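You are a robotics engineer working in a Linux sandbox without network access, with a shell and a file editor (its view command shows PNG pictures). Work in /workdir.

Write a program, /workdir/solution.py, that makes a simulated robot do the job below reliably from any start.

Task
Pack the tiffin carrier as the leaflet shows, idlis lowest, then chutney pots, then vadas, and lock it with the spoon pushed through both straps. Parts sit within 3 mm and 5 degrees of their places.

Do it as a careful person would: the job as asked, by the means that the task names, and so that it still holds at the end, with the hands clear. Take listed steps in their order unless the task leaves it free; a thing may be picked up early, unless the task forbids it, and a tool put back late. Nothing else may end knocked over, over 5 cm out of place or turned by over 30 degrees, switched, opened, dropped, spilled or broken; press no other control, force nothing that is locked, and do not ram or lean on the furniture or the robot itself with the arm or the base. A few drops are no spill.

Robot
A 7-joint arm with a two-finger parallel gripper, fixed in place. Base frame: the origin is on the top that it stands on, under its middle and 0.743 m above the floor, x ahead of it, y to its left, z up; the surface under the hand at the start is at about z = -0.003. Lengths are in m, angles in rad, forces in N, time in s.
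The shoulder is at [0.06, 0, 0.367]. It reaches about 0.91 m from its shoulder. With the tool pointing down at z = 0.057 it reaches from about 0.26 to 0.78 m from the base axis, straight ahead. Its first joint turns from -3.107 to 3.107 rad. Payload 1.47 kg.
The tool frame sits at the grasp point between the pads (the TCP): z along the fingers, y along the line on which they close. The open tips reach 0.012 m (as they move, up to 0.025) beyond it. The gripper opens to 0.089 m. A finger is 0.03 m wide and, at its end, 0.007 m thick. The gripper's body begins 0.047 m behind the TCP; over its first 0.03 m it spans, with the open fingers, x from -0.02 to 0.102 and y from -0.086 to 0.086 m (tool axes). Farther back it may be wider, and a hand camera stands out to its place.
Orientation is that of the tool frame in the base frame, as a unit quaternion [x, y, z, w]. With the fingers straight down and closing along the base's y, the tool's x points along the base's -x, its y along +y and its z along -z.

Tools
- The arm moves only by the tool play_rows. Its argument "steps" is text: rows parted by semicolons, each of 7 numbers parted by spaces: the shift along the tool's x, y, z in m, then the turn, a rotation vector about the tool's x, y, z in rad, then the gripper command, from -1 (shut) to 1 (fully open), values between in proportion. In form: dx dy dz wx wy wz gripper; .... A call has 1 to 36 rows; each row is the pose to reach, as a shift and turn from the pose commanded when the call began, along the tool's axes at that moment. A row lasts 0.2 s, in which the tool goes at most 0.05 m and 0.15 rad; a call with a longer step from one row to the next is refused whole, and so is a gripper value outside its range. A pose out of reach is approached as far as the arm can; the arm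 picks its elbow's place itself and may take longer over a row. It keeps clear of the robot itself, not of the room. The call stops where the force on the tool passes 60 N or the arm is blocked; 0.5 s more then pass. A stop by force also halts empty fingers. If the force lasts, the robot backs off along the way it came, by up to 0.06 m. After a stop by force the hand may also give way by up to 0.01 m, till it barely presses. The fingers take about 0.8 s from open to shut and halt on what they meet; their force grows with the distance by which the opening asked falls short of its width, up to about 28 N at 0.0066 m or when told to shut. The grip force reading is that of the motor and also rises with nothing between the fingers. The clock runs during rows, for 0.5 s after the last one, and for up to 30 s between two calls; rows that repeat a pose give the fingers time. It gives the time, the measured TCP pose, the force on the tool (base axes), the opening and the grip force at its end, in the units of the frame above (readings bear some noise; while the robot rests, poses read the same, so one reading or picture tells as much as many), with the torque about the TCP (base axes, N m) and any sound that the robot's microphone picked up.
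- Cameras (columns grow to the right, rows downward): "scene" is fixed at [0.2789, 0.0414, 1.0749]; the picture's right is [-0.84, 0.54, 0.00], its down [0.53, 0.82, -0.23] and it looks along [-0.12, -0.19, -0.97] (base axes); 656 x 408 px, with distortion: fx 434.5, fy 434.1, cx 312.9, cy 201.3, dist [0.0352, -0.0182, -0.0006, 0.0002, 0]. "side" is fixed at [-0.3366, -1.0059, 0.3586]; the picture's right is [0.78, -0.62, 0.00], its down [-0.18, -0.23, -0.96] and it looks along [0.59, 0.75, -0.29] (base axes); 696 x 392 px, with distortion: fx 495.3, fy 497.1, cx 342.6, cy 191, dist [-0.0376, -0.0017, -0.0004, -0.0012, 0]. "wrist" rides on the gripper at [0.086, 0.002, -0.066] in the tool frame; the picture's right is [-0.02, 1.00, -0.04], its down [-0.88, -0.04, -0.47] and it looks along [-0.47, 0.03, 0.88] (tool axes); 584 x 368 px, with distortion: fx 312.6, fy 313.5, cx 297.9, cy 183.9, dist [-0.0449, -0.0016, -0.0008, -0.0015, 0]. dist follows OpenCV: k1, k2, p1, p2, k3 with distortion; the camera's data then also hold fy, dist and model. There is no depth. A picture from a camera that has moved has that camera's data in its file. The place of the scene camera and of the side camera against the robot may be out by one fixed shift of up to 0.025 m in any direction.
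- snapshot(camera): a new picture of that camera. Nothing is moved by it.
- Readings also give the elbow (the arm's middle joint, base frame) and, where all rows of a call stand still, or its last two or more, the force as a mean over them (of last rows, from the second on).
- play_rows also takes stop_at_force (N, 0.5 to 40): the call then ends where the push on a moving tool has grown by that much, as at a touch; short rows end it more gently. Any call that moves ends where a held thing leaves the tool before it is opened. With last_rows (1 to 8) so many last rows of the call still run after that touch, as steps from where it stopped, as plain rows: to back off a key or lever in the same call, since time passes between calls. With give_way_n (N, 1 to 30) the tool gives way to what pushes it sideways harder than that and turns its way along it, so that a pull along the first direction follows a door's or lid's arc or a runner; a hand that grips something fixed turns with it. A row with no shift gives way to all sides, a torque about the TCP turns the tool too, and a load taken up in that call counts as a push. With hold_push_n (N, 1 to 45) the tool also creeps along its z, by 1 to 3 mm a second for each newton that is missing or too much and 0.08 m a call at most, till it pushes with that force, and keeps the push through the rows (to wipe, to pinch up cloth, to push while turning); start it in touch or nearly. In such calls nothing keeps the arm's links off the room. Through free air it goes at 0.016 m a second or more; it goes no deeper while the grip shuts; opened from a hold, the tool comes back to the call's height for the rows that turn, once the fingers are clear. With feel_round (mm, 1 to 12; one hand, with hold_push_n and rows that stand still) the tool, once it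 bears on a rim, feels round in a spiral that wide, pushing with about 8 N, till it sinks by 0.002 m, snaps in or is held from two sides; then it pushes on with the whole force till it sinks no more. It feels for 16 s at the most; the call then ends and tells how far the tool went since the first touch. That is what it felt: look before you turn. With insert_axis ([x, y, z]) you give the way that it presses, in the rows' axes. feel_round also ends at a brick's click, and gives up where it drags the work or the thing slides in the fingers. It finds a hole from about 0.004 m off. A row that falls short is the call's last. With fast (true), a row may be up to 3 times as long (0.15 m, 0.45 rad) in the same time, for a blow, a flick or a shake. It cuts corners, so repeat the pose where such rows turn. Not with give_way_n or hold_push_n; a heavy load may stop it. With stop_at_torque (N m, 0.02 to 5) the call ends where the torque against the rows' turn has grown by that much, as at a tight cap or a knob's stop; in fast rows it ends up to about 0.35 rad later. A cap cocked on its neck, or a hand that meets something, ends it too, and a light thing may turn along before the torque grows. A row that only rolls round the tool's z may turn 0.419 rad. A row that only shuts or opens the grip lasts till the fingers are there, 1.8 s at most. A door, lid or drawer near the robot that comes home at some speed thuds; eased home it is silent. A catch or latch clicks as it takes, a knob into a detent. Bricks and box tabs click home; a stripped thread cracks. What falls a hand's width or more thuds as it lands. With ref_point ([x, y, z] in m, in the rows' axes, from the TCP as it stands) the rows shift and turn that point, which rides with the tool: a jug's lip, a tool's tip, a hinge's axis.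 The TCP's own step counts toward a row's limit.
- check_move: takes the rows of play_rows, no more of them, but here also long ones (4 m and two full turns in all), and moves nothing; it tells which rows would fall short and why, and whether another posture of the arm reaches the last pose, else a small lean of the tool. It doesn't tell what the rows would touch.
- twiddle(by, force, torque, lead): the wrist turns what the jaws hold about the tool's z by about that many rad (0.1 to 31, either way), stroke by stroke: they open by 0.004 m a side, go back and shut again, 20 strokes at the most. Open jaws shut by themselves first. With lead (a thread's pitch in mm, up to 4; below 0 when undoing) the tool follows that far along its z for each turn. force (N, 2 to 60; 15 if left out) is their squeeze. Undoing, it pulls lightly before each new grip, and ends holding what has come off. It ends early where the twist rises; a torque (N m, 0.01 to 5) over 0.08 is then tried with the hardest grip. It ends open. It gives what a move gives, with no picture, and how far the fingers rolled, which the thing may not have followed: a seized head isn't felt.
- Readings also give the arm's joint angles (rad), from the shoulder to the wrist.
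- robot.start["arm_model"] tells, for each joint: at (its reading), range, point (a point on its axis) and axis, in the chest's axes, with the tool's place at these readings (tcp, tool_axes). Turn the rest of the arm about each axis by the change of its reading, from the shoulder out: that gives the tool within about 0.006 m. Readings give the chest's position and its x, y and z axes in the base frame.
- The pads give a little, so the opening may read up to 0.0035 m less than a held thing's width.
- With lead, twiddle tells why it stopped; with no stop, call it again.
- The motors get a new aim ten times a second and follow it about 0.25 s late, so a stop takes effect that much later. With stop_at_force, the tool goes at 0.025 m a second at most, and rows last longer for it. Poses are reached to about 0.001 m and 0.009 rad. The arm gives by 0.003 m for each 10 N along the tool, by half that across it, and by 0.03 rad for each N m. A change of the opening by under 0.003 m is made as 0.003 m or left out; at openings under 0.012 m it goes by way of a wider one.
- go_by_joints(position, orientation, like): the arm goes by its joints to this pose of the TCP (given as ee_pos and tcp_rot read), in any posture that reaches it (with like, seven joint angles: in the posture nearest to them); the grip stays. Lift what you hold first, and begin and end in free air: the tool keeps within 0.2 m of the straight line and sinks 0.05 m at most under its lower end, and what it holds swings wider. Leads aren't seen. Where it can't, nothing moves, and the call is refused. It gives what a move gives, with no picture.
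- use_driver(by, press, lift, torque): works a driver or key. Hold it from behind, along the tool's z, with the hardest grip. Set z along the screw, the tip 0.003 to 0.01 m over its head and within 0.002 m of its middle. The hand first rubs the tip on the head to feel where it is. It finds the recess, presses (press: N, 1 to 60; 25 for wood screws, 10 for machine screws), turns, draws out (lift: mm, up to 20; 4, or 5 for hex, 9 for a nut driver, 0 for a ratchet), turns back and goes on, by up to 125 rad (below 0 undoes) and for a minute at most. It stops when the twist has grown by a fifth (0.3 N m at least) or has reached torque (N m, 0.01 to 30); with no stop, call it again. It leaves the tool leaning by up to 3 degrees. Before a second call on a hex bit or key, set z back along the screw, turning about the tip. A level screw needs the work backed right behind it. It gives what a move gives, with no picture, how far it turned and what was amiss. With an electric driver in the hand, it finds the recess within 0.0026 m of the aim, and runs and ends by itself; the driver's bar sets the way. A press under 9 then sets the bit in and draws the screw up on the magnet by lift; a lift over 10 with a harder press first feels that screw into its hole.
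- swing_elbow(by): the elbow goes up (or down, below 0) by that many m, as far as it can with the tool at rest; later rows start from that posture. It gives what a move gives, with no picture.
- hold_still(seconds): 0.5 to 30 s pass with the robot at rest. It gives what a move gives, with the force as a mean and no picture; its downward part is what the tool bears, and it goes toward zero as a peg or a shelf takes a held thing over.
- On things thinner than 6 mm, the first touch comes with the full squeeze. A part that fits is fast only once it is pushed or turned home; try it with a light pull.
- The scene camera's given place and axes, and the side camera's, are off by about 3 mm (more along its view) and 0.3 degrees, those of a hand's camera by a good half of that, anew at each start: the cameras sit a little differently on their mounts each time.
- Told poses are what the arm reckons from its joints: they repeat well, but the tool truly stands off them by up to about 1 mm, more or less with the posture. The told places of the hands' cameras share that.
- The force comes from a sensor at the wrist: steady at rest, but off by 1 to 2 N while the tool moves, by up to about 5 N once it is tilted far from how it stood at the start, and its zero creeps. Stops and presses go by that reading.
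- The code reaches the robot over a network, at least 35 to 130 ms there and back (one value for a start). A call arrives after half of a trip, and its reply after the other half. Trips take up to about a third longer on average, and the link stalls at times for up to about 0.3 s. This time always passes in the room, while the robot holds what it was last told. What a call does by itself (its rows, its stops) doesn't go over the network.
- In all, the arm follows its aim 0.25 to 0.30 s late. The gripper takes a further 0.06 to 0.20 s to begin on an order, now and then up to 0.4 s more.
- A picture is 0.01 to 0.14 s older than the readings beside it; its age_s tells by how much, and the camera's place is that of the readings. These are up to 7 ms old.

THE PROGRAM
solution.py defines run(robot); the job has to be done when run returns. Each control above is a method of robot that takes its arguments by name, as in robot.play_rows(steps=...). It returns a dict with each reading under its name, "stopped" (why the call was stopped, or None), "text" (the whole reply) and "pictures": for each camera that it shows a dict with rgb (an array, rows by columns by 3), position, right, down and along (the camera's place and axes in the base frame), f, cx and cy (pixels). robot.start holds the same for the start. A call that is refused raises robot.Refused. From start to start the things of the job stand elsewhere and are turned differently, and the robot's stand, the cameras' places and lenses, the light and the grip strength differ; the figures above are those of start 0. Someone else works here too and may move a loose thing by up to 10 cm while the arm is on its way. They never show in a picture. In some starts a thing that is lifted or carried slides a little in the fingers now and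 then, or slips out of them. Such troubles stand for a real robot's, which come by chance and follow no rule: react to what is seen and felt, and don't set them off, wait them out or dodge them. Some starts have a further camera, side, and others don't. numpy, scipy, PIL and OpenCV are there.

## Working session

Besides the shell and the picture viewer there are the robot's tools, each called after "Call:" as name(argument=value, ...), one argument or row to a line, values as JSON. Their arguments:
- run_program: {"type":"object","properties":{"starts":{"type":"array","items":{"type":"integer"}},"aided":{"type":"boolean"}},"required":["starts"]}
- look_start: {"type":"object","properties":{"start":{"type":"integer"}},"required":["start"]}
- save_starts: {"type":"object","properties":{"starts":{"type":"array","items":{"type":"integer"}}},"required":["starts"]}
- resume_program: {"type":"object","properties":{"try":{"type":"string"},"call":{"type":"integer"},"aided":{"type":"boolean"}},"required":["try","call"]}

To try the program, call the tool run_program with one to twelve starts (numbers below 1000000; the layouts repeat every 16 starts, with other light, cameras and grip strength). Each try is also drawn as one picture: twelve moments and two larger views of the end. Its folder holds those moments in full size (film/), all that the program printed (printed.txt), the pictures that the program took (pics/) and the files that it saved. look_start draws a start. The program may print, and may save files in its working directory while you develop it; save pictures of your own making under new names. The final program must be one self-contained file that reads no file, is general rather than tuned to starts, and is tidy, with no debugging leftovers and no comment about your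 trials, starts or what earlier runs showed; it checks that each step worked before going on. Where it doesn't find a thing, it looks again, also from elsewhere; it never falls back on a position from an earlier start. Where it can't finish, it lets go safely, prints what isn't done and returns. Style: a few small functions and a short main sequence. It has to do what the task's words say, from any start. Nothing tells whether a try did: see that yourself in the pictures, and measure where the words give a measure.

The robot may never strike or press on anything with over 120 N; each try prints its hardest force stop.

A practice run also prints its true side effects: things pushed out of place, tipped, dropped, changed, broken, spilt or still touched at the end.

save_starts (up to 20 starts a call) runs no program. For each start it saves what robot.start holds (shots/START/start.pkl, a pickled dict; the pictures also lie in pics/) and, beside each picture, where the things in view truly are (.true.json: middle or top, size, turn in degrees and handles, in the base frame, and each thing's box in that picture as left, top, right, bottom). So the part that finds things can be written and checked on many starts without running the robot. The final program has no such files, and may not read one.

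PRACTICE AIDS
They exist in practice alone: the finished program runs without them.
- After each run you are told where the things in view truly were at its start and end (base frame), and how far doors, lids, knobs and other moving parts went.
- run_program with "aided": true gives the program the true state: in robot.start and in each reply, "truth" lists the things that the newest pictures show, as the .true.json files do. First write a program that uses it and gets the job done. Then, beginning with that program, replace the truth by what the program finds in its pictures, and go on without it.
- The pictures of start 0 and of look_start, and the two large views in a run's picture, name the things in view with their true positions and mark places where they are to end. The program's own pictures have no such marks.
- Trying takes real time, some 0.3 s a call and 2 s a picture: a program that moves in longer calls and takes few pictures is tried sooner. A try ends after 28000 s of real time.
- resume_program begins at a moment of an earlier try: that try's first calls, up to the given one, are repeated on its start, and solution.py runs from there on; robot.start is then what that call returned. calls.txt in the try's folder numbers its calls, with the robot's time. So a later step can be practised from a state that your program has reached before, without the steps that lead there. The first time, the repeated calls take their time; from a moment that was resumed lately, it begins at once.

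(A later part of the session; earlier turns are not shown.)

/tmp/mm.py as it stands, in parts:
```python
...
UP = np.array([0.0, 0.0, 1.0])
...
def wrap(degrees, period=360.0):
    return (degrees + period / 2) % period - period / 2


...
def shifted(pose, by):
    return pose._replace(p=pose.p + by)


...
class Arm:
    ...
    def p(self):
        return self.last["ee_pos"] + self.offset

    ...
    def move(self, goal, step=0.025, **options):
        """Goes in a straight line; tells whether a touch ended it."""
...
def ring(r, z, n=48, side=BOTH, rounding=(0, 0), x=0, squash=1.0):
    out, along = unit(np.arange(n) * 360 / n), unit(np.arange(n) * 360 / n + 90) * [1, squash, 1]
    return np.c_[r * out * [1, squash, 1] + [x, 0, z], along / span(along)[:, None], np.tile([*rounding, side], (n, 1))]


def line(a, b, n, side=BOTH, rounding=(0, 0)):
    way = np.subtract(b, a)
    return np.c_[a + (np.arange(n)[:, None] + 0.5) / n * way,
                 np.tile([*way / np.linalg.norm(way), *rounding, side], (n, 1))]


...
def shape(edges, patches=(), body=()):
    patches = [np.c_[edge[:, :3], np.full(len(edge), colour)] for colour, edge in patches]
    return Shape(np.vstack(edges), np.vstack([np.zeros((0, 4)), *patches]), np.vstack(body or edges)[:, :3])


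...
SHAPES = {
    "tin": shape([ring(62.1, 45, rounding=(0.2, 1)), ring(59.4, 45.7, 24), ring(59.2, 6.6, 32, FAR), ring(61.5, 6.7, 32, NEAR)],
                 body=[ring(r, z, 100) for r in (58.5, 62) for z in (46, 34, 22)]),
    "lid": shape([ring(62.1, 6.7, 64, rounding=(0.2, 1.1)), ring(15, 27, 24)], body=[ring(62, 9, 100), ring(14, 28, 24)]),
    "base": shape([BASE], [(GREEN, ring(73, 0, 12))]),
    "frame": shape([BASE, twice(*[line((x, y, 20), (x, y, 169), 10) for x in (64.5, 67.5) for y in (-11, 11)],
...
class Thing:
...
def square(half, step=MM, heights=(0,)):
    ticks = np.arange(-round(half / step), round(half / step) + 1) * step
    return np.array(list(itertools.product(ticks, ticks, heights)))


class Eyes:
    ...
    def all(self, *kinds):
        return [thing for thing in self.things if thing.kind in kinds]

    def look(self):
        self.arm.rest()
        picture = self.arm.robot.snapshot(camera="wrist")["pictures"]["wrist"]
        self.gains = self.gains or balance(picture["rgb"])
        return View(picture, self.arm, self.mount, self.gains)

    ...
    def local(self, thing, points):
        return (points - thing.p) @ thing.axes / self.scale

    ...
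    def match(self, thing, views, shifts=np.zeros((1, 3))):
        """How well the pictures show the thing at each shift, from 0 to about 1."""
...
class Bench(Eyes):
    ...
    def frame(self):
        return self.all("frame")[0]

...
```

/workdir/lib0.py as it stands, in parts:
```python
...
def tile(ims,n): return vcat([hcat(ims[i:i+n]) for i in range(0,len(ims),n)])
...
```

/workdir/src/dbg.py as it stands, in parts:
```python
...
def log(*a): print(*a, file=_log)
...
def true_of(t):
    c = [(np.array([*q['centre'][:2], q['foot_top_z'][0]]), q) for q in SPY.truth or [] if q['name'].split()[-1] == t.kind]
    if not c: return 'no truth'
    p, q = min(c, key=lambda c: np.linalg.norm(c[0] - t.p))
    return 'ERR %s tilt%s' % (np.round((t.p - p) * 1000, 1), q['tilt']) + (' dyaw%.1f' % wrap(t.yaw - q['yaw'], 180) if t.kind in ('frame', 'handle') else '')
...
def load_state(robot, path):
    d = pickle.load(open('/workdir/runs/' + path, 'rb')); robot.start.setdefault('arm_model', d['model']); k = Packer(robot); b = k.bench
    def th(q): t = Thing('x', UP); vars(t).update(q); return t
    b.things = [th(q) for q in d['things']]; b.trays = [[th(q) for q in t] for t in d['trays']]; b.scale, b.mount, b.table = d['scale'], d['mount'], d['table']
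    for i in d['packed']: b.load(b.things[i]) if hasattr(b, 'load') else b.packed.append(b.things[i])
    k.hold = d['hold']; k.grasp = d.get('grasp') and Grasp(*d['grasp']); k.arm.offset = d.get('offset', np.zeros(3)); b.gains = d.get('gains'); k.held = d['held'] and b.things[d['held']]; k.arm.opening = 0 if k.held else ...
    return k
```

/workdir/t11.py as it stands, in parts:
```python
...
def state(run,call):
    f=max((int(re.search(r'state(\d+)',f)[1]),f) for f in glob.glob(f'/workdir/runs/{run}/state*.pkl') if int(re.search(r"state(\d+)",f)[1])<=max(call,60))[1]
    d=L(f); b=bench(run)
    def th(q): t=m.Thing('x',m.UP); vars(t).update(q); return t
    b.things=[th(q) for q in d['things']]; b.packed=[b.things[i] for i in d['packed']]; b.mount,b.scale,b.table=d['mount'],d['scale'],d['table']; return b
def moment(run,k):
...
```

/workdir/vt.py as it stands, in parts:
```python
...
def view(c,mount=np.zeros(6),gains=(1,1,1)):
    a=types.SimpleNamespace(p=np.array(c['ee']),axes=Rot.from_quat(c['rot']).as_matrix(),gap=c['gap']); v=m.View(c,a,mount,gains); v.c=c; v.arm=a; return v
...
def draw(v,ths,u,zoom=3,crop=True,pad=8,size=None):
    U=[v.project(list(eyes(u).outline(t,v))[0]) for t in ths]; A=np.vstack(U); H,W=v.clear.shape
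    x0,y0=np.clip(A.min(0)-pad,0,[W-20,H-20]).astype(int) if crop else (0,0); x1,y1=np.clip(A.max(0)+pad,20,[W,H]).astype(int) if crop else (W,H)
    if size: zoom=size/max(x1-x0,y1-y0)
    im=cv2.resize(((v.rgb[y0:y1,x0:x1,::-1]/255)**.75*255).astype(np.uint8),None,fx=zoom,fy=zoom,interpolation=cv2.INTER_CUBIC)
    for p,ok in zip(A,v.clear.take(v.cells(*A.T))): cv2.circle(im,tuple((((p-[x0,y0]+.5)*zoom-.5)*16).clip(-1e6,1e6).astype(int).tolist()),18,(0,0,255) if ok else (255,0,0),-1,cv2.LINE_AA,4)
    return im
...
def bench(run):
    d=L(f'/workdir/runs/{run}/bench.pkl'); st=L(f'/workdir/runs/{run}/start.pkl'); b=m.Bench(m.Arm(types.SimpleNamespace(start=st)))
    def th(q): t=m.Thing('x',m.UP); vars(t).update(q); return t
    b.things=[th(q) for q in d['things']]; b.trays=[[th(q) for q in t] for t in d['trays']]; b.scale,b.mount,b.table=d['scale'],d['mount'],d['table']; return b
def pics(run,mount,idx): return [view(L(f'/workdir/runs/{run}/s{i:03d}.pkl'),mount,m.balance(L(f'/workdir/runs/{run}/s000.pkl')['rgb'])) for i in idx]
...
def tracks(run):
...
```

```bash
cd /workdir && cat > t48.py <<'E'
import re,sys,glob
for f in sorted(glob.glob('runs/04[16]_start*/log.txt')):
    seq=[];g=None
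    for l in open(f):
        m=re.match(r'   #(\d+) (hold|play).*?t\d+ \[\s*(\S+)\s+(\S+)\s+(\S+?)\s*\] .*F \[(\S+), (\S+), (\S+)\] M \[(\S+), (\S+), (\S+)\] g(\S+)/',l)
        if m:
            if m[2]=='play' and 'stop_at' in l: seq=[]
            if m[2]=='hold': seq.append((float(m[5]),float(m[8]),m[12],m[1]))
        if l.startswith('DROOP'):
            z0=seq[-1][0];f0=seq[0][1]
            print(f[5:16],seq[-1][3],l.strip(),'g',seq[-1][2],' '.join('%.1f:%.2f'%(z-z0,F-f0) for z,F,*_ in seq[-9:]))
E
python3 t48.py
```

```text
041_start13 1629 DROOP -0.9 g 32.3 6.4:-0.05 5.3:-0.02 4.3:0.04 4.3:0.02 3.0:-0.04 1.9:-0.02 1.9:-0.04 0.9:0.09 0.0:1.05
041_start16 1555 DROOP 0.1 g 35.2 5.9:-0.64 5.9:-0.61 4.4:-0.32 3.5:-0.14 3.5:-0.14 2.2:-0.48 2.2:-0.46 1.1:0.06 0.0:0.72
041_start17 1143 DROOP -6.1 g 31.3 5.1:-0.27 5.1:-0.24 3.9:-0.17 2.7:0.08 2.7:0.06 1.8:0.43 0.9:0.39 0.8:0.26 0.0:0.53
041_start19 1314 DROOP 2.2 g 36.0 5.5:-0.17 5.5:-0.17 4.1:-0.11 3.0:-0.11 3.0:-0.11 2.0:0.12 1.0:0.36 1.0:0.20 0.0:0.46
041_start24 1024 DROOP -0.8 g 30.8 5.5:-0.10 5.5:-0.11 4.3:0.14 3.4:0.17 3.4:0.15 1.9:-0.10 0.8:-0.06 0.8:-0.05 0.0:0.90
041_start26 1234 DROOP -9.2 g 31.5 5.3:0.08 4.4:0.02 4.4:0.02 3.1:0.05 3.0:-0.03 1.8:-0.04 1.0:-0.07 1.0:-0.11 0.0:0.63
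041_start26 1304 DROOP -0.4 g 31.5 5.2:-0.16 5.2:-0.19 4.3:-0.16 2.9:-0.08 3.0:-0.06 1.8:-0.08 1.8:-0.10 1.0:0.39 0.0:0.89
041_start28 932 DROOP -2.6 g 32.0 5.6:0.07 4.3:-0.15 4.3:-0.22 3.3:0.20 3.3:0.22 2.1:-0.16 1.3:0.13 1.3:0.00 0.0:0.74
041_start28 1014 DROOP 1.4 g 32.0 5.6:-0.02 4.3:-0.23 4.3:-0.23 3.1:-0.05 2.1:0.01 2.1:0.03 0.7:0.20 0.7:0.23 0.0:0.46
041_start31 1179 DROOP -5.0 g 30.8 5.5:-0.08 5.5:-0.08 4.4:-0.25 3.4:-0.08 3.4:-0.09 2.3:-0.23 1.1:-0.18 1.1:-0.17 0.0:0.46
041_start53 1051 DROOP 4.3 g 35.3 5.9:0.06 5.9:0.07 4.7:-0.05 3.5:-0.11 3.5:-0.10 2.2:-0.13 1.4:-0.18 1.4:-0.15 0.0:0.65
046_start22 914 DROOP -0.9 g 31.8 5.2:0.01 5.2:-0.02 4.1:-0.08 4.1:-0.12 2.9:-0.01 1.6:-0.01 1.5:-0.03 0.5:0.41 0.0:1.18
046_start23 933 DROOP 4.0 g 32.0 5.4:-0.10 4.4:-0.08 4.4:-0.07 2.9:-0.14 2.9:-0.13 2.1:-0.03 0.8:0.07 0.7:0.08 0.0:0.65
046_start27 1147 DROOP -12.4 g 33.1 5.7:-0.01 4.6:0.00 3.5:-0.04 3.4:-0.02 2.3:-0.01 1.9:-0.10 0.9:-0.21 0.9:-0.17 0.0:1.07
046_start30 1449 DROOP -11.1 g 0.0 6.6:0.28 5.3:0.21 4.3:0.18 4.3:0.13 3.2:0.31 2.3:0.37 2.2:0.32 1.1:0.30 0.0:0.46
046_start33 1063 DROOP -3.4 g 30.8 5.2:0.04 5.2:0.06 4.0:0.14 2.8:-0.03 2.8:-0.05 1.8:0.20 1.8:0.21 0.8:0.36 0.0:0.81
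046_start34 1082 DROOP -3.0 g 34.7 5.2:-0.07 5.1:-0.13 4.0:-0.37 3.9:-0.36 2.9:-0.50 1.7:0.02 1.6:-0.10 1.0:0.23 0.0:0.65
046_start34 1161 DROOP -1.5 g 34.7 6.3:-0.80 4.9:-0.48 3.9:-0.60 3.9:-0.58 2.8:-0.02 2.7:-0.09 1.7:0.36 0.8:0.22 0.0:0.47
046_start36 1007 DROOP -0.7 g 32.7 5.2:0.04 4.0:0.05 4.0:0.06 2.9:0.07 1.8:0.04 1.8:0.05 0.6:0.01 0.6:0.00 0.0:1.10
046_start41 1004 DROOP 0.3 g 30.4 5.5:0.04 4.3:0.05 4.3:0.04 3.2:0.00 3.2:0.02 2.1:0.07 1.0:0.40 1.0:0.34 0.0:0.62
046_start41 1070 DROOP 3.9 g 30.4 5.3:0.12 5.3:0.12 4.3:0.01 3.0:0.02 3.0:0.03 1.8:0.02 1.8:0.03 0.7:0.06 0.0:0.68
046_start41 1142 DROOP 3.2 g 30.4 5.4:-0.03 5.4:-0.03 4.3:-0.08 3.3:-0.04 3.2:-0.02 2.0:-0.05 0.9:0.18 0.9:0.21 0.0:0.65
046_start41 1208 DROOP 4.2 g 30.4 5.5:-0.07 4.1:-0.05 4.1:-0.07 3.1:0.00 3.0:-0.02 2.3:0.01 1.2:0.10 1.2:0.10 0.0:0.69
046_start47 1011 DROOP -3.0 g 30.8 6.6:0.22 5.3:0.31 4.1:0.38 4.1:0.28 3.0:0.35 2.2:0.36 2.2:0.27 1.3:0.40 0.0:0.50
```

```bash
cd /workdir && M=1 H=1 ./lg 046_start30 1405 1449 | grep hold | sed -E 's/ y6[0-9.]+ l-[0-9.]+//' | cut -c1-110; M=1 H=1 ./lg 046_start47 985 1011 | grep hold | sed -E 's/ y-?[0-9.]+ l-?[0-9.]+//' | cut -c1-110
```

```text
 #1405 hold [394. -6.6 190.9] F [0.82, 0.54, -0.79] M [-0.05, 0.13, 0.05] g31.6/27.0 
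 #1407 hold [394. -6.7 189.8] F [0.84, 0.57, -0.7] M [-0.05, 0.11, 0.05] g31.6/28.0 
 #1409 hold [393.9 -6.5 188.8] F [0.87, 0.5, -0.64] M [-0.06, 0.12, 0.05] g31.6/28.0 
 #1411 hold [393.8 -6.5 188.8] F [0.91, 0.52, -0.64] M [-0.05, 0.14, 0.06] g31.6/27.6 
 #1413 hold [393.8 -6.6 187.4] F [0.94, 0.51, -0.66] M [-0.05, 0.11, 0.05] g31.6/27.5 
 #1415 hold [394. -6.6 186.3] F [1.03, 0.47, -0.75] M [-0.05, 0.15, 0.06] g31.6/27.4 
 #1417 hold [394. -6.7 186.2] F [1.04, 0.51, -0.75] M [-0.04, 0.16, 0.06] g31.6/27.7 
 #1419 hold [393.9 -6.5 185.1] F [0.98, 0.51, -0.69] M [-0.06, 0.16, 0.06] g31.6/28.0 
 #1421 hold [393.9 -6.5 185.1] F [0.99, 0.5, -0.71] M [-0.09, 0.13, 0.05] g31.6/27.8 
 #1423 hold [394.2 -6.6 183.7] F [0.95, 0.53, -0.59] M [-0.05, 0.13, 0.06] g31.6/28.2 
 #1425 hold [394.2 -6.8 182.9] F [0.95, 0.59, -0.47] M [-0.03, 0.14, 0.05] g31.6/27.8 
 #1427 hold [394.2 -6.8 182.8] F [0.87, 0.6, -0.54] M [-0.07, 0.12, 0.05] g31.6/27.9 
 #1429 hold [394. -6.5 182.] F [1.02, 0.6, -0.52] M [-0.06, 0.15, 0.06] g31.6/27.7 
 #1431 hold [394.1 -6.7 180.6] F [1.13, 0.61, -0.49] M [-0.05, 0.14, 0.06] g31.6/28.1 
 #1433 hold [394.1 -6.7 180.6] F [1.07, 0.58, -0.55] M [-0.04, 0.17, 0.06] g31.6/28.0 
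 #1435 hold [394.1 -6.8 179.3] F [1.13, 0.52, -0.62] M [-0.03, 0.15, 0.07] g31.6/28.0 
 #1437 hold [394. -6.8 178.3] F [1.18, 0.52, -0.65] M [-0.06, 0.14, 0.05] g31.6/28.0 
 #1439 hold [394. -6.8 178.3] F [1.12, 0.53, -0.7] M [-0.05, 0.17, 0.06] g31.6/27.8 
 #1441 hold [393.9 -6.9 177.2] F [1.07, 0.56, -0.52] M [-0.02, 0.14, 0.05] g31.6/27.8 
 #1443 hold [394.1 -6.7 176.3] F [1.06, 0.48, -0.46] M [0.01, 0.11, 0.06] g31.6/27.5 
 #1445 hold [394.2 -6.7 176.2] F [1.01, 0.48, -0.51] M [-0.03, 0.14, 0.06] g31.6/28.4 
 #1447 hold [393.9 -6.5 175.1] F [1.12, 0.52, -0.53] M [-0.03, 0.15, 0.05] g31.6/27.7 
 #1449 hold [394. -6.7 174.] F [1.11, 0.49, -0.37] M [-0.03, 0.16, 0.06] g0.0/22.8 
 #985 hold [327.3 -18.4 182.2] F [-0.63, -0.51, -0.97] M [0.09, -0.09, 0.0] g30.8/28.1 
 #987 hold [327.2 -18.4 181.] F [-0.67, -0.48, -1.04] M [0.09, -0.11, 0.0] g30.8/27.9 
 #989 hold [327.2 -18.4 181.] F [-0.65, -0.5, -1.03] M [0.09, -0.12, 0.0] g30.8/27.6 
 #991 hold [327.1 -18.2 179.8] F [-0.66, -0.4, -0.95] M [0.06, -0.1, 0.0] g30.8/28.4 
 #993 hold [327.1 -18.5 179.1] F [-0.7, -0.66, -0.67] M [0.06, -0.11, 0.01] g30.8/26.7 
 #995 hold [327.1 -18.5 179.1] F [-0.7, -0.63, -0.77] M [0.07, -0.11, 0.01] g30.8/27.8 
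 #997 hold [327.1 -18.3 177.8] F [-0.85, -0.64, -0.68] M [0.06, -0.14, 0.01] g30.8/28.1 
 #999 hold [327.2 -18.3 176.6] F [-0.84, -0.47, -0.61] M [0.04, -0.13, 0.01] g30.8/27.3 
 #1001 hold [327.2 -18.3 176.6] F [-0.87, -0.47, -0.71] M [0.04, -0.13, 0.01] g30.8/27.5 
 #1003 hold [327.3 -18.3 175.5] F [-0.8, -0.39, -0.64] M [0.01, -0.13, 0.01] g30.8/27.6 
 #1005 hold [327.4 -18.3 174.7] F [-0.59, -0.51, -0.63] M [0.03, -0.09, 0.02] g30.8/27.8 
 #1007 hold [327.4 -18.3 174.7] F [-0.6, -0.52, -0.72] M [0.05, -0.09, 0.02] g30.8/27.8 
 #1009 hold [327. -18.6 173.8] F [-0.57, -0.48, -0.59] M [0.03, -0.09, 0.01] g30.8/27.3 
 #1011 hold [327.2 -18.7 172.5] F [-0.46, -0.52, -0.49] M [0.05, -0.08, 0.01] g30.8/28.2 
```

```bash
cd /workdir && cat > src/exp.py <<'E'


def run(robot):
    k = load_state(robot, '046_start30/state1363.pkl'); arm = k.arm; arm.opening = 0
    for i in range(8):
        k.bench.look()
        try: arm.move(shifted(arm.pose, -0.002 * UP), 0.001)
        except Trouble as t: log(t)
    k.bench.look()
E
./mk task.py exp.py dbg.py; cat vt.py | head -60
```

```text
import sys,types,time,os
from lib0 import *
m=types.ModuleType('m'); 
def load(*parts):
    src=''.join(open(f'/workdir/src/{p}.py').read() for p in parts); open('/tmp/mm.py','w').write(src); exec(compile(src,'/tmp/mm.py','exec'),m.__dict__)
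    m.Thing.__repr__=lambda s:'%s%s y%.1f t%.1f s%.2f'%(s.kind,np.round(s.p*1000,1),s.yaw,s.tilt,s.score)
load('motion','shapes','vision','bench'); m.log=m.true_of=lambda *a:None
np.set_printoptions(precision=2,suppress=True,linewidth=170)
def view(c,mount=np.zeros(6),gains=(1,1,1)):
    a=types.SimpleNamespace(p=np.array(c['ee']),axes=Rot.from_quat(c['rot']).as_matrix(),gap=c['gap']); v=m.View(c,a,mount,gains); v.c=c; v.arm=a; return v
def things(T): return [m.Thing(t['name'].split()[-1],[*t['centre'][:2],t['foot_top_z'][0]],t['yaw']) for t in T]
def survey(r,idx=None):
    mt=np.load(f'/tmp/ba{r}.npy'); C=[L(f) for f in sorted(glob.glob(f'/workdir/runs/007_start{r}/s[0-9]*.pkl'))]
    T=truth(r); u=[t for t in T if 'frame' in t['name']][0]['size'][2]/175
    return [view(c,mt) for i,c in enumerate(C) if idx is None or i in idx],things(T),u
def draw(v,ths,u,zoom=3,crop=True,pad=8,size=None):
    U=[v.project(list(eyes(u).outline(t,v))[0]) for t in ths]; A=np.vstack(U); H,W=v.clear.shape
    x0,y0=np.clip(A.min(0)-pad,0,[W-20,H-20]).astype(int) if crop else (0,0); x1,y1=np.clip(A.max(0)+pad,20,[W,H]).astype(int) if crop else (W,H)
    if size: zoom=size/max(x1-x0,y1-y0)
    im=cv2.resize(((v.rgb[y0:y1,x0:x1,::-1]/255)**.75*255).astype(np.uint8),None,fx=zoom,fy=zoom,interpolation=cv2.INTER_CUBIC)
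    for p,ok in zip(A,v.clear.take(v.cells(*A.T))): cv2.circle(im,tuple((((p-[x0,y0]+.5)*zoom-.5)*16).clip(-1e6,1e6).astype(int).tolist()),18,(0,0,255) if ok else (255,0,0),-1,cv2.LINE_AA,4)
    return im
def eyes(u):
    if not np.isscalar(u): return u
    e=m.Eyes(None); e.scale=u; return e
def vortho(v,o,a,b,ur,vr,res,grid=.02,gamma=.8):
    c=dict(v.c); A=np.linalg.inv(v.lens)@v.matrix; c.update(position=v.p,right=A[0],down=A[1],along=A[2]); return ortho(c,o,a,b,ur,vr,res,grid,gamma)
def bench(run):
    d=L(f'/workdir/runs/{run}/bench.pkl'); st=L(f'/workdir/runs/{run}/start.pkl'); b=m.Bench(m.Arm(types.SimpleNamespace(start=st)))
    def th(q): t=m.Thing('x',m.UP); vars(t).update(q); return t
    b.things=[th(q) for q in d['things']]; b.trays=[[th(q) for q in t] for t in d['trays']]; b.scale,b.mount,b.table=d['scale'],d['mount'],d['table']; return b
def pics(run,mount,idx): return [view(L(f'/workdir/runs/{run}/s{i:03d}.pkl'),mount,m.balance(L(f'/workdir/runs/{run}/s000.pkl')['rgb'])) for i in idx]
def errs(b,T):
    TT=things(T); out=[]
    for k in m.COUNTS:
        E=[min((t.p-q.p for q in TT if q.kind==k),key=np.linalg.norm)*1000 for t in b.all(k) if k!='spoon']
        out.append('%s %.2f'%(k,min([t.score for t in b.all(k)]+[9]))+(' %.1f/%+.1f'%(m.span(np.array(E)).max(),np.mean(E,0)[2]) if E else ''))
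    f=[t for t in T if 'frame' in t['name']][0]
    return '; '.join(out)+' | sc%.3f tb%+.1f'%(b.scale/f['size'][2]*175,(b.table-f['foot_top_z'][0])*1000)
import re
def tracks(run):
    "list of (snap index, Thing, step index)"
    out=[]; k=None; step=-1
    for l in open(f'/workdir/runs/{run}/log.txt'):
        if ' snap ' in l: k=int(l.split()[-1][1:])
        if l.startswith('PLAN'): step+=1
        g=re.match(r'(track|LOST) (\w+)\[([^]]*)\] y(\S+)',l)
        if g: out.append((k,m.Thing(g[2],np.array(g[3].split(),float)/1000,float(g[4])),step))
    return out
```

Call:
resume_program(
  try="046_start30",
  call=1421,
  aided=true,
)

```text
start 30: the program ran to its end; ended at 2030 s after 28 calls; force stops 0; side effects: none; picture: runs/047_start30/film.png
truly, at the start (base frame, m): tiffin frame middle [0.414, 0.197, 0.076], turned -111.0 degrees; tiffin tin middle [0.608, 0.541, 0.019], turned -80.0 degrees; tiffin tin middle [0.655, 0.32, 0.019], turned -59.0 degrees; tiffin tin middle [0.735, 0.442, 0.019], turned 1.0 degrees; tiffin lid middle [0.512, 0.41, 0.01], turned -69.0 degrees; idli middle [0.554, 0.094, 0.002], turned -164.0 degrees; idli middle [0.433, -0.082, 0.006], turned -21.0 degrees; idli middle [0.331, -0.165, 0.006], turned -34.0 degrees; idli middle [0.328, 0.009, 0.006], turned -106.0 degrees; chutney pot middle [0.355, -0.219, 0.011], turned 151.0 degrees; chutney pot middle [0.25, -0.153, 0.011], turned -169.0 degrees; chutney pot middle [0.359, -0.109, 0.011], turned -119.0 degrees; vada middle [0.481, 0.036, 0.002], turned 171.0 degrees; vada middle [0.399, -0.167, 0.006], turned -40.0 degrees; vada middle [0.289, -0.084, 0.006], turned 66.0 degrees; tiffin handle middle [0.244, -0.051, 0.02], turned 65.0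 degrees
truly, at the end (base frame, m): tiffin frame middle [0.498, 0.214, 0.076], turned -110.0 degrees; tiffin tin middle [0.502, 0.213, 0.059], turned -158.0 degrees; tiffin tin middle [0.499, 0.214, 0.018], turned -49.0 degrees; tiffin tin middle [0.498, 0.213, 0.097], turned -7.0 degrees; tiffin lid middle [0.498, 0.214, 0.13], turned -70.0 degrees; idli middle [0.511, 0.18, 0.012], turned 114.0 degrees; idli middle [0.51, 0.22, 0.012], turned 28.0 degrees; idli middle [0.486, 0.248, 0.014], turned 78.0 degrees; idli middle [0.472, 0.199, 0.012], turned -136.0 degrees; chutney pot middle [0.518, 0.231, 0.058], turned -123.0 degrees; chutney pot middle [0.469, 0.221, 0.054], turned 31.0 degrees; chutney pot middle [0.504, 0.183, 0.058], turned 177.0 degrees; vada middle [0.481, 0.035, 0.002], turned 170.0 degrees; vada middle [0.523, 0.231, 0.093], turned 30.0 degrees; vada middle [0.472, 0.227, 0.088], turned 63.0 degrees; tiffin handle middle [0.484, 0.213, 0.167], turned -103.0 degrees
```

```bash
cd /workdir && for s in 22 23 27 33 34 36 41 47; do echo "== $s"; grep -E "RESULT spoon|NUDGE spoon|NUDGEFAIL|track spoon" runs/046_start$s/log.txt | tail -n +3 | sed -E 's/ +/ /g; s/no truth//' | cut -c1-110 | tail -9; done; ./lg 046_start47 1012 1110 | grep -v -E "feel|track|LOST|pose c" | cut -c1-100 | head -64
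```

```text
== 22
track spoon[ 119.4 -527.4 -2.5] y90.0 t0.0 s0.46 by [-0.2 0.6 0. ]  was0.29 +0
track spoon[ 200.7 -349.7 212.4] y-178.3 t0.1 s0.54 by [ 0.7 -0.2 1.2]  was0.43 +0
track spoon[ 201.5 -348.3 132.7] y-178.5 t0.0 s0.24 by [ 1. 0.2 -3.8]  was0.33 +0
RESULT spoon seen [ 0.8 0.2 -3.8] 3.9 
== 23
track spoon[ 285.2 -132.7 -1. ] y-5.8 t0.0 s0.38 by [-0.6 -0. 0. ]  was0.31 +0
track spoon[ 400.6 -239.8 212.6] y-164.1 t0.2 s0.40 by [0.5 1. 0.3]  was0.11 +0
track spoon[ 398. -241.6 138.2] y-163.0 t0.0 s0.42 by [-0.8 -1.4 0.1]  was0.17 +0
RESULT spoon seen [-1.6 -1. 0.1] 1.9 
NUDGE spoon [ 1.6 1. -0. ]
track spoon[ 399.5 -240.4 138.8] y-163.5 t0.0 s0.42 by [0.7 0.6 0.6]  was0.34 +0
RESULT spoon seen [0. 0.1 0.6] 0.6 
== 27
track spoon[377.1 24.6 214.7] y-40.6 t0.3 s0.35 by [ 2.8 -2.3 -5.6]  was0.23 +0
track spoon[369.4 27.8 145.8] y-39.8 t0.0 s0.44 by [-3.8 2.6 -0.5]  was0.06 +0
RESULT spoon seen [-4.2 2.1 -0.5] 4.7 
NUDGE spoon [ 4.2 -2.1 0. ]
track spoon[374.3 24.2 143.5] y-39.6 t0.0 s0.40 by [ 2.8 -2.6 -2.9]  was0.11 +0
RESULT spoon seen [ 0.2 -1.9 -2.9] 3.5 
NUDGE spoon [-0.2 1.9 0. ]
track spoon[373.9 26.3 144.2] y-39.3 t0.0 s0.41 by [-0.3 1.1 -2.1]  was0.32 +0
RESULT spoon seen [-0.3 0.3 -2.1] 2.2 
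== 33
track spoon[215.7 115.8 -3. ] y81.3 t0.0 s0.41 by [-0.6 -0.5 -0. ]  was0.20 +0
track spoon[ 237. -248.6 208.7] y173.6 t0.3 s0.49 by [-1.2 0.8 0.5]  was0.30 +0
track spoon[ 235.8 -249.4 207. ] y173.6 t0.2 s0.47 by [-2.8 0.9 -1.5]  was0.10 +0
track spoon[ 236.1 -248.8 132.1] y174.8 t0.0 s0.47 by [-1.1 2.2 -0.3]  was0.07 +0
RESULT spoon seen [-1.1 -0.5 -0.3] 1.2 
== 34
track spoon[ 338.6 -636.4 3.4] y-65.8 t0.0 s0.40 by [-1.8 1.3 0. ]  was0.19 +0
track spoon[ 267.1 -397.7 231. ] y-76.3 t0.2 s0.38 by [ 1.2 -1.5 0.7]  was0.27 +0
track spoon[ 267.4 -394.3 229.8] y-75.9 t1.3 s0.40 by [1.2 1.3 0.7]  was0.12 +0
track spoon[ 272. -401.8 154.6] y-74.9 t0.0 s0.41 by [ 3.3 -3.7 -1.5]  was0.02 +0
RESULT spoon seen [ 2. -4.9 -1.5] 5.5 
NUDGE spoon [-2. 4.9 0. ]
track spoon[ 269.9 -396. 154.9] y-75.0 t0.0 s0.36 by [-1.1 3.4 -1.2]  was0.08 +0
RESULT spoon seen [ 0.1 0.5 -1.2] 1.3 
== 36
track spoon[ 280.9 -291. 214.3] y-144.2 t0.2 s0.37 by [ 0.1 -1.2 0.2]  was0.22 +0
track spoon[ 279.9 -292.6 135.4] y-144.3 t0.0 s0.36 by [-1.8 -1.7 -3.5]  was0.09 +0
RESULT spoon seen [-1.6 -1.9 -3.5] 4.3 
NUDGE spoon [1.6 1.9 0. ]
track spoon[ 279.8 -291.8 134.4] y-143.9 t0.0 s0.36 by [-0.9 -0.1 -4.6]  was0.27 +0
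RESULT spoon seen [-1.9 -1.4 -4.6] 5.2 
NUDGE spoon [1.9 1.4 0. ]
track spoon[ 281.4 -290.9 138.5] y-143.8 t0.0 s0.34 by [ 0.6 0.2 -0.5]  was0.27 +0
RESULT spoon seen [-0.5 -0.6 -0.5] 0.9 
== 41
track spoon[ 405.3 -429.1 204.4] y-47.8 t1.5 s0.51 by [-0.9 -1.2 0.2]  was0.24 +0
track spoon[ 405.6 -429.5 204.6] y-47.4 t1.5 s0.49 by [-1. -0.8 0.2]  was0.22 +0
track spoon[ 403.6 -425.6 204.9] y-47.7 t2.8 s0.47 by [-0.1 -2.2 -0.6]  was0.10 +0
track spoon[ 402.8 -426.5 204.9] y-48.0 t2.8 s0.44 by [-0.4 -1.8 -0.8]  was0.12 +0
track spoon[ 407.2 -433.9 135.3] y-48.5 t0.0 s0.40 by [ 2.6 -4.8 -0.7]  was0.02 +0
RESULT spoon seen [ 2.2 -4.5 -0.7] 5.1 
NUDGE spoon [-2.2 4.5 0. ]
track spoon[ 404.3 -428.2 136.9] y-48.3 t0.0 s0.36 by [-1.8 3.4 0.9]  was0.15 +0
RESULT spoon seen [-1. 1.1 0.9] 1.7 
== 47
NUDGE spoon [ 0.5 4.2 -0. ]
track spoon[ 290.2 -151.1 129.4] y73.9 t0.0 s0.34 by [ 0.1 -1.5 1.2]  was0.24 +0
RESULT spoon seen [-0.5 -3.6 1.2] 3.9 
NUDGE spoon [ 0.5 3.6 -0. ]
track spoon[ 290.1 -149.8 122.1] y74.9 t0.0 s0.40 by [-0.3 -0.5 -6. ]  was0.23 +0
RESULT spoon seen [-0.7 -2.1 -6. ] 6.4 
NUDGE spoon [0.7 2.1 0. ]
track spoon[ 290.2 -150.6 129.4] y74.9 t0.0 s0.38 by [-0.2 -1.9 1.2]  was0.20 +0
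RESULT spoon seen [-0.4 -3.2 1.2] 3.4 
 #1012 play 3 [326.7 -19. 183.6] y73.2 l-1.1 F [-0.6, -0.4, -1.2] g30.8/27.8 
 #1013 play 3 [329.4 -6.5 182.8] y73.2 l-1.1 F [-0.9, -0.4, -1.2] g30.8/28.0 
 #1014 play 5 @3 [329.9 -6.6 161.6] y73.2 l-1.1 F [-0.7, -0.7, -1.0] g30.8/27.9 
 #1015 hold [329.9 -6.5 161.8] y73.2 l-1.1 F [-0.71, -0.59, -0.93] g30.8/28.0 
 #1016 play 24 @1.6 [317.6 -51.2 160.5] y73.2 l-1.1 F [-0.6, -0.3, -1.0] g30.8/28.0 
 #1017 hold [317.7 -51.2 160.5] y73.2 l-1.1 F [-0.54, -0.33, -1.0] g30.8/28.2 
PUSH 110 0.0 [0. -0.09 -0.07]
 #1018 play 15 @1.6 [310.5 -78.3 160.6] y73.2 l-1.1 F [-0.6, -0.5, -1.0] g30.8/27.6 
 #1019 hold [310.7 -78.1 160.7] y73.2 l-1.1 F [-0.61, -0.55, -1.05] g30.8/27.3 
PUSH 80 0.0 [0. -0.09 -0.12]
 #1020 play 12 @1.6 [303.6 -100.3 161.5] y73.2 l-1.1 F [-0.7, -0.1, -1.2] g30.8/27.5 
 #1021 hold [303.5 -100.2 161.4] y73.2 l-1.1 F [-0.66, -0.12, -1.25] g30.8/27.6 
PUSH 55 0.0 [0. 0.08 -0.32]
 #1022 play 8 @1.6 [300.1 -114.6 160.6] y73.2 l-1.1 F [-0.5, -0.2, -1.0] g30.8/28.0 
 #1023 hold [300.1 -114.4 160.6] y73.2 l-1.1 F [-0.5, -0.24, -0.98] g30.8/28.1 
PUSH 40 0.0 [0. -0.11 -0.05]
 #1024 play 4 @1.6 [298.8 -121.7 161.] y73.2 l-1.1 F [-0.6, -0.3, -1.3] g30.8/27.6 
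 #1025 hold [298.8 -121.5 160.9] y73.2 l-1.1 F [-0.62, -0.24, -1.25] g30.8/27.8 
PUSH 32 0.0 [0. 0.01 -0.32]
 #1026 play 3 @1.6 [296.6 -127. 160.5] y73.2 l-1.1 F [-0.4, -0.3, -1.1] g30.8/27.8 
 #1027 hold [296.6 -126.7 160.4] y73.2 l-1.1 F [-0.41, -0.31, -1.14] g30.8/28.2 
PUSH 26 0.0 [0. -0.21 -0.21]
 #1028 play 13 @1.6 [290.1 -149.6 160.6] y73.2 l-1.1 F [-0.6, -0.4, -1.1] g30.8/27.7 
 #1029 hold [290.1 -149.4 160.6] y73.2 l-1.1 F [-0.63, -0.43, -1.06] g30.8/27.8 
PUSH 0 0.0 [0. -0.03 -0.13]
 #1030 play 1 [290.9 -150. 160.9] y73.2 l-1.1 F [-0.57, -0.51, -0.84] g43.3/0.0 
 #1031 hold [290.9 -149.9 160.9] y73.2 l-1.1 F [-0.61, -0.55, -0.73] g43.3/0.0 
 #1032 play 4 [290.3 -150.2 191.6] y73.2 l-1.1 F [-0.4, -0.5, -0.8] g43.3/0.1 
 #1033 play 3 [290.5 -149.5 250.5] y73.2 l-1.1 F [-0.4, -0.6, -1.1] g43.3/0.1 
 #1034 play 1 [290.6 -149.7 250.4] y73.2 l-1.1 F [-0.49, -0.56, -0.52] g88.5/0.2 
 #1035 play 1 [290.6 -149.7 250.4] y73.2 l-1.1 F [-0.5, -0.6, -0.5] g88.5/0.1 
 #1036 play 4 [294.7 -151.8 330.4] y73.2 l-1.1 F [-0.8, -0.4, -0.9] g88.5/0.1 
 #1036 REFUSED go_by_joints it found no way there; nothing moved
 #1036 REFUSED go_by_joints it found no way there; nothing moved
 #1037 go_b [207.1 -249.4 330.] y-171.5 l18.1 F [-0.5, -0.6, -0.6] g88.5/0.1 
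 #1039 play 3 [206.4 -248.2 261.9] y-171.5 l18.1 F [-1.0, -0.4, -0.5] g88.5/0.1 
 #1040 hold [206.3 -248.2 262.4] y-171.5 l18.1 F [-0.78, -0.4, -0.52] g88.5/0.1 
 #1041 snap s102
 #1042 play 3 [206.3 -247.7 330.3] y-171.5 l18.1 F [-0.8, -0.4, -1.0] g88.5/0.1 
 #1043 go_b [348.4 -138. 330.3] y8.8 l17.9 F [-0.6, -0.6, -0.8] g88.5/0.0 
 #1045 play 3 [348.1 -137.8 261.7] y8.8 l18.0 F [-0.5, -0.3, -1.0] g88.5/0.0 
 #1046 hold [348.1 -137.7 262.1] y8.8 l17.9 F [-0.53, -0.5, -0.63] g88.5/0.2 
 #1047 snap s103
RESULT spoon seen [-1. -3. -5.5] 6.4 
NUDGE spoon [1. 3. 0.]
 #1048 play 1 [348.1 -137.6 262.] y8.5 l17.9 F [-0.62, -0.48, -0.64] g0.0/23.1 
 #1049 play 3 [348.9 -138.5 330.9] y8.6 l17.8 F [-0.4, -0.5, -0.8] g0.0/22.8 
 #1050 go_b [293.8 -153.9 330.] y144.0 l0.0 F [-0.5, -0.4, -0.4] g0.0/22.4 
 #1052 play 4 [293.3 -152.9 250.3] y143.9 l-0.0 F [-0.6, -0.2, -0.4] g0.0/22.6 
 #1053 play 17 @2 [294. -153.2 170.2] y143.9 l-0.0 F [-0.6, -0.4, -0.6] g0.0/22.7 
 #1054 hold [294. -153.2 170.4] y143.9 l0.1 F [-0.57, -0.35, -0.73] g0.0/22.7 
 #1055 play 9 @1.5 [293.8 -153.2 164.] y143.9 l0.1 F [-0.4, -0.5, -0.1] g0.0/22.6 TOUCH9
 #1056 hold [293.8 -153.2 164.] y143.9 l0.1 F [-0.49, -0.44, -0.25] g0.0/22.4 
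 #1057 play 1 [293.8 -153.2 164.] y143.9 l0.1 F [-0.5, -0.5, -0.3] g0.0/22.8 
 #1058 hold [293.8 -153.2 164.] y143.9 l0.1 F [-0.57, -0.47, -0.32] g0.0/22.3 
 #1059 play 1 [294.1 -153.3 163.9] y143.9 l0.1 F [-1.0, -0.1, 2.2] g0.0/22.4 
 #1060 hold [294.1 -153.4 163.9] y143.9 l0.1 F [-1.11, -0.07, 2.16] g0.0/22.7 
 #1061 play 1 [294.7 -152.9 164.1] y143.8 l0.1 F [-1.3, -0.9, 1.9] g0.0/22.5 
 #1062 hold [294.8 -152.9 164.1] y143.8 l0.1 F [-1.2, -0.87, 2.07] g0.0/22.8 
 #1063 play 1 [294.1 -151.4 163.9] y143.9 l0.1 F [-0.9, -0.5, -0.2] g0.0/22.8 
 #1064 hold [294.2 -151.5 163.9] y143.9 l0.1 F [-0.81, -0.44, -0.42] g0.0/22.6 
 #1065 play 1 [294.5 -151.6 163.9] y143.9 l0.1 F [-1.1, 0.0, 2.1] g0.0/22.6 
 #1066 hold [294.5 -151.6 163.9] y143.9 l0.1 F [-1.04, -0.01, 1.97] g0.0/22.7 
 #1067 play 1 [294.9 -150.8 164.2] y143.9 l0.1 F [-0.5, -0.5, -0.6] g0.0/22.4 
```

```bash
cd /workdir && for s in 22 36 47; do grep -B6 "RESULT spoon" runs/046_start$s/log.txt | grep snap | tr '\n' ' '; echo; done; cat > t49.py <<'E'
from t11 import *
ims=[]
for a in sys.argv[1:]:
    run,ks=a.split(':')
    for k in map(int,ks.split(',')):
        b,v,shown=moment(run,k); sp=shown[-1]
        for kk in (k-1,k):
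            v=view(L(f'/workdir/runs/{run}/s{kk:03d}.pkl'),b.mount)
            bw=m.Thing('bowl',sp.p,sp.yaw); ims.append(draw(v,[bw],b,size=380,pad=25))
cv2.imwrite('/tmp/a.png',tile(ims,4))
E
python3 t49.py 046_start47:103,105,107,109 && echo ok
```

```text
   #949 snap s104 
   #1042 snap s101    #1074 snap s103    #1109 snap s105 
   #1047 snap s103    #1083 snap s105    #1134 snap s107    #1182 snap s109    #1215 snap s111 
ok
```

View /tmp/a.png

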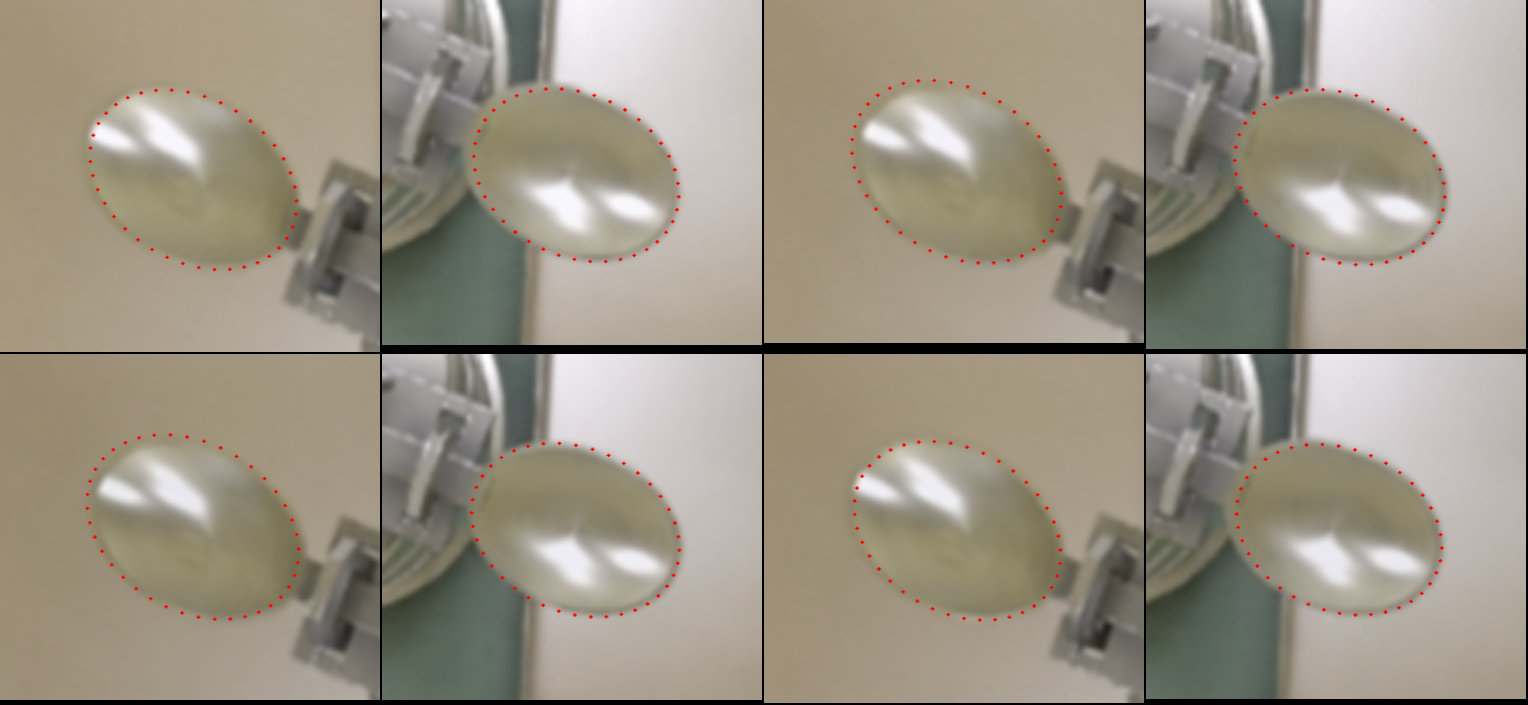

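```bash
cd /workdir && cat > t50.py <<'E'
from t11 import *
import itertools
A=[22,23,23.5,24,24.5,25];B=[16,16.5,17,17.5,18];Z=np.arange(-6,3)
for what in ('rest','final'):
  tot=0;n=0
  for f in sorted(glob.glob('runs/04[16]_start*')):
    run=f[5:]
    if not os.path.exists(f+'/bench.pkl'): continue
    T=[(k,t) for k,t,_ in tracks(run) if t.kind=='spoon']
    if len(T)<3: continue
    k,sp=T[1] if what=='rest' else T[-1]
    if what=='final' and not .11<sp.p[2]<.17: continue
    b=state(run,L(f'{f}/s{k:03d}.pkl')['call']); vs=pics(run,b.mount,(k-1,k))
    if what=='final': sp.p[2]=b.frame.p[2]+148*b.scale
    S=np.zeros((len(A),len(B),len(Z)))
    for (i,a),(j,bb) in itertools.product(enumerate(A),enumerate(B)):
        m.SHAPES['bowl']=m.shape([m.ring(a,14,80,squash=bb/a)])
        S[i,j]=b.match(m.Thing('bowl',sp.p,sp.yaw),vs,m.square(.003,.00033,Z*.001)).reshape(-1,len(Z)).max(0)
    i,j,z=np.unravel_index(S.argmax(),S.shape); print(run[4:],'%.2f'%(b.scale*1e3),A[i],B[j],Z[z],'%.2f'%S.max(),end=' | ')
    tot=tot+S;n+=1
  print();print(what);print(tot.max(2)/n);print(Z[tot.argmax(2)])
E
python3 t50.py
```

```text
start13 0.98 24 17.5 -3 0.63 | start16 1.07 23 17.5 2 0.56 | start17 0.94 24.5 17.5 -1 0.53 | start19 1.08 23.5 16.5 2 0.53 | start24 0.94 24 17 1 0.64 | start25 0.93 24 17.5 -1 0.48 | start26 0.96 23.5 17 1 0.51 | start28 0.97 23.5 17 2 0.55 | start31 0.93 24 17 2 0.50 | start53 1.07 23.5 17.5 -3 0.55 | start22 0.97 24 17 2 0.57 | start23 0.97 23.5 17 2 0.66 | start27 1.01 22 16.5 -1 0.49 | start30 0.96 23.5 17 0 0.55 | start32 1.07 24 17.5 2 0.60 | start33 0.94 24 17.5 -4 0.48 | start34 1.06 24 17 2 0.57 | start36 0.99 23.5 17 2 0.51 | start41 0.93 24 17.5 0 0.64 | start47 0.93 24.5 17.5 0 0.51 | 
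rest
[[0.4  0.42 0.42 0.41 0.38]
 [0.44 0.46 0.48 0.46 0.41]
 [0.45 0.47 0.5  0.48 0.43]
 [0.44 0.46 0.49 0.49 0.43]
 [0.41 0.43 0.46 0.47 0.41]
 [0.38 0.4  0.42 0.43 0.39]]
[[ 2  2  2  1 -1]
 [ 2  2  2  0 -2]
 [ 2  2  2  0 -3]
 [ 2  1  2  0 -3]
 [ 1  0  0 -1 -3]
 [ 2 -1  0 -2 -3]]
start13 0.98 23.5 17 1 0.52 | start16 1.07 23 17 0 0.52 | start17 0.94 24 17.5 -1 0.60 | start19 1.08 23.5 17 0 0.53 | start24 0.94 23.5 17 -2 0.67 | start26 0.96 23.5 17 -2 0.55 | start28 0.97 24 17.5 -1 0.58 | start31 0.93 23.5 17 -1 0.42 | start53 1.07 24 17 -2 0.56 | start22 0.97 23 16 -3 0.57 | start23 0.97 23 17 0 0.56 | start27 1.01 24 17 -2 0.67 | start33 0.94 23.5 17.5 -2 0.65 | start34 1.06 24 16.5 -1 0.53 | start36 0.99 23 16.5 -2 0.50 | start41 0.93 24 17 -1 0.56 | start47 0.93 24 16.5 1 0.48 | 
final
[[0.42 0.45 0.46 0.44 0.38]
 [0.45 0.48 0.51 0.49 0.42]
 [0.45 0.49 0.52 0.51 0.44]
 [0.45 0.49 0.52 0.51 0.42]
 [0.42 0.45 0.47 0.45 0.39]
 [0.38 0.41 0.42 0.41 0.36]]
[[ 2  0  2 -1 -2]
 [ 1 -1  0 -1 -4]
 [ 0 -1 -1 -2 -2]
 [-1 -1 -1 -2 -3]
 [-1 -2 -2 -3 -5]
 [-2 -3 -3 -5 -6]]
```

```bash
cd /workdir && for r in runs/0{41,46}_start*; do echo "$(basename $r) $(grep -B1 '^SLID' $r/log.txt | grep track | sed -E 's/track ([a-z]+).* by \[ *[^ ]+ +[^ ]+ +([^ ]+) *\].*/\1:\2/' | tr '\n' ' ')"; done
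```

```text
041_start13 lid:1.7 
041_start16 tin:-0.5 pot:-2.3 handle:-4.1 
041_start17 tin:-2.9 spoon:-1.2 
041_start18 
041_start19 idli:2.2 pot:-1.8 lid:-1. handle:-2.6 
041_start20 
041_start24 tin:-0.1 pot:-1.4 pot:1. handle:-2.6 
041_start25 tin:-0. tin:0.3 spoon:-0.2 spoon:0.1 
041_start26 tin:0.9 tin:1.4 tin:1.7 handle:-4.9 spoon:-1.5 spoon:-2.9 
041_start28 tin:1. tin:1.2 lid:0.4 handle:-5.7 spoon:-0.6 spoon:-0.2 
041_start31 tin:0.7 lid:1.1 handle:-3.3 spoon:1.2 
041_start53 tin:1.6 tin:1.1 
046_start22 
046_start23 tin:-2.8 
046_start27 tin:-7.1 pot:-4.2 lid:-7.1 spoon:-5.6 
046_start30 tin:-7.5 
046_start32 tin:-2.8 tin:1.5 handle:-6.2 
046_start33 tin:-2.9 pot:-3.5 handle:-3.5 
046_start34 spoon:0.7 
046_start36 tin:1.2 
046_start41 tin:1.9 tin:-0.8 spoon:-6.7 
046_start47 tin:1.4 
```

```bash
cd /workdir && cat > t51.py <<'E'
from t11 import *
ims=[]
for f in sorted(glob.glob('runs/04[16]_start*')):
    run=f[5:]
    if not os.path.exists(f+'/bench.pkl'): continue
    b=bench(run); sp=b.all('spoon')[0]
    print(run,'%.2f'%(b.scale*1e3),' '.join('%4.0f:%.0f'%(m.wrap(r.yaw-sp.yaw),-b.local(r,sp.p)[0]*b.scale*1e3) for r in b.trays[0] if -b.local(r,sp.p)[0]<90))
for run in ('046_start32','046_start22','046_start34'):
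    T=[(k,t) for k,t,_ in tracks(run) if t.kind=='spoon']; k,sp=T[1]; b=bench(run); v=pics(run,b.mount,(k,))[0]
    r=min((r for r in b.trays[0] if 60<abs(m.wrap(r.yaw-sp.yaw))<120),key=lambda r:-b.local(r,sp.p)[0])
    m.SHAPES['rim']=m.shape([m.line((x,-200,z),(x,200,z),50) for x,z in ((0,13),(-6,13),(-9,4))])
    ims.append(draw(v,[r,sp],b,1.3,False))
cv2.imwrite('/tmp/a.png',tile(ims,2))
E
python3 t51.py
```

```text
041_start13 0.98    6:55  -84:13
041_start16 1.07    2:54   92:20
041_start17 0.94    4:17   94:36
041_start19 1.08  -98:27   -8:68
041_start20 0.99  -89:29    1:54
041_start24 0.94   -7:25   83:5
041_start25 0.93   -0:41   90:20
041_start26 0.96   -6:44   84:18
041_start28 0.97   -1:45   89:24
041_start31 0.93    9:48   99:21
041_start53 1.07   -1:50   89:12
046_start22 0.97   -1:36   89:12
046_start23 0.97    8:48   98:28
046_start27 1.01  -94:22   -4:39
046_start30 0.96   -3:20   87:29
046_start32 1.07    3:51   93:16
046_start33 0.94    3:20   93:35
046_start34 1.06  -90:32    0:60
046_start36 0.99  -90:25   -0:52
046_start41 0.93   -0:45   90:23
046_start47 0.93   10:44  100:22
```

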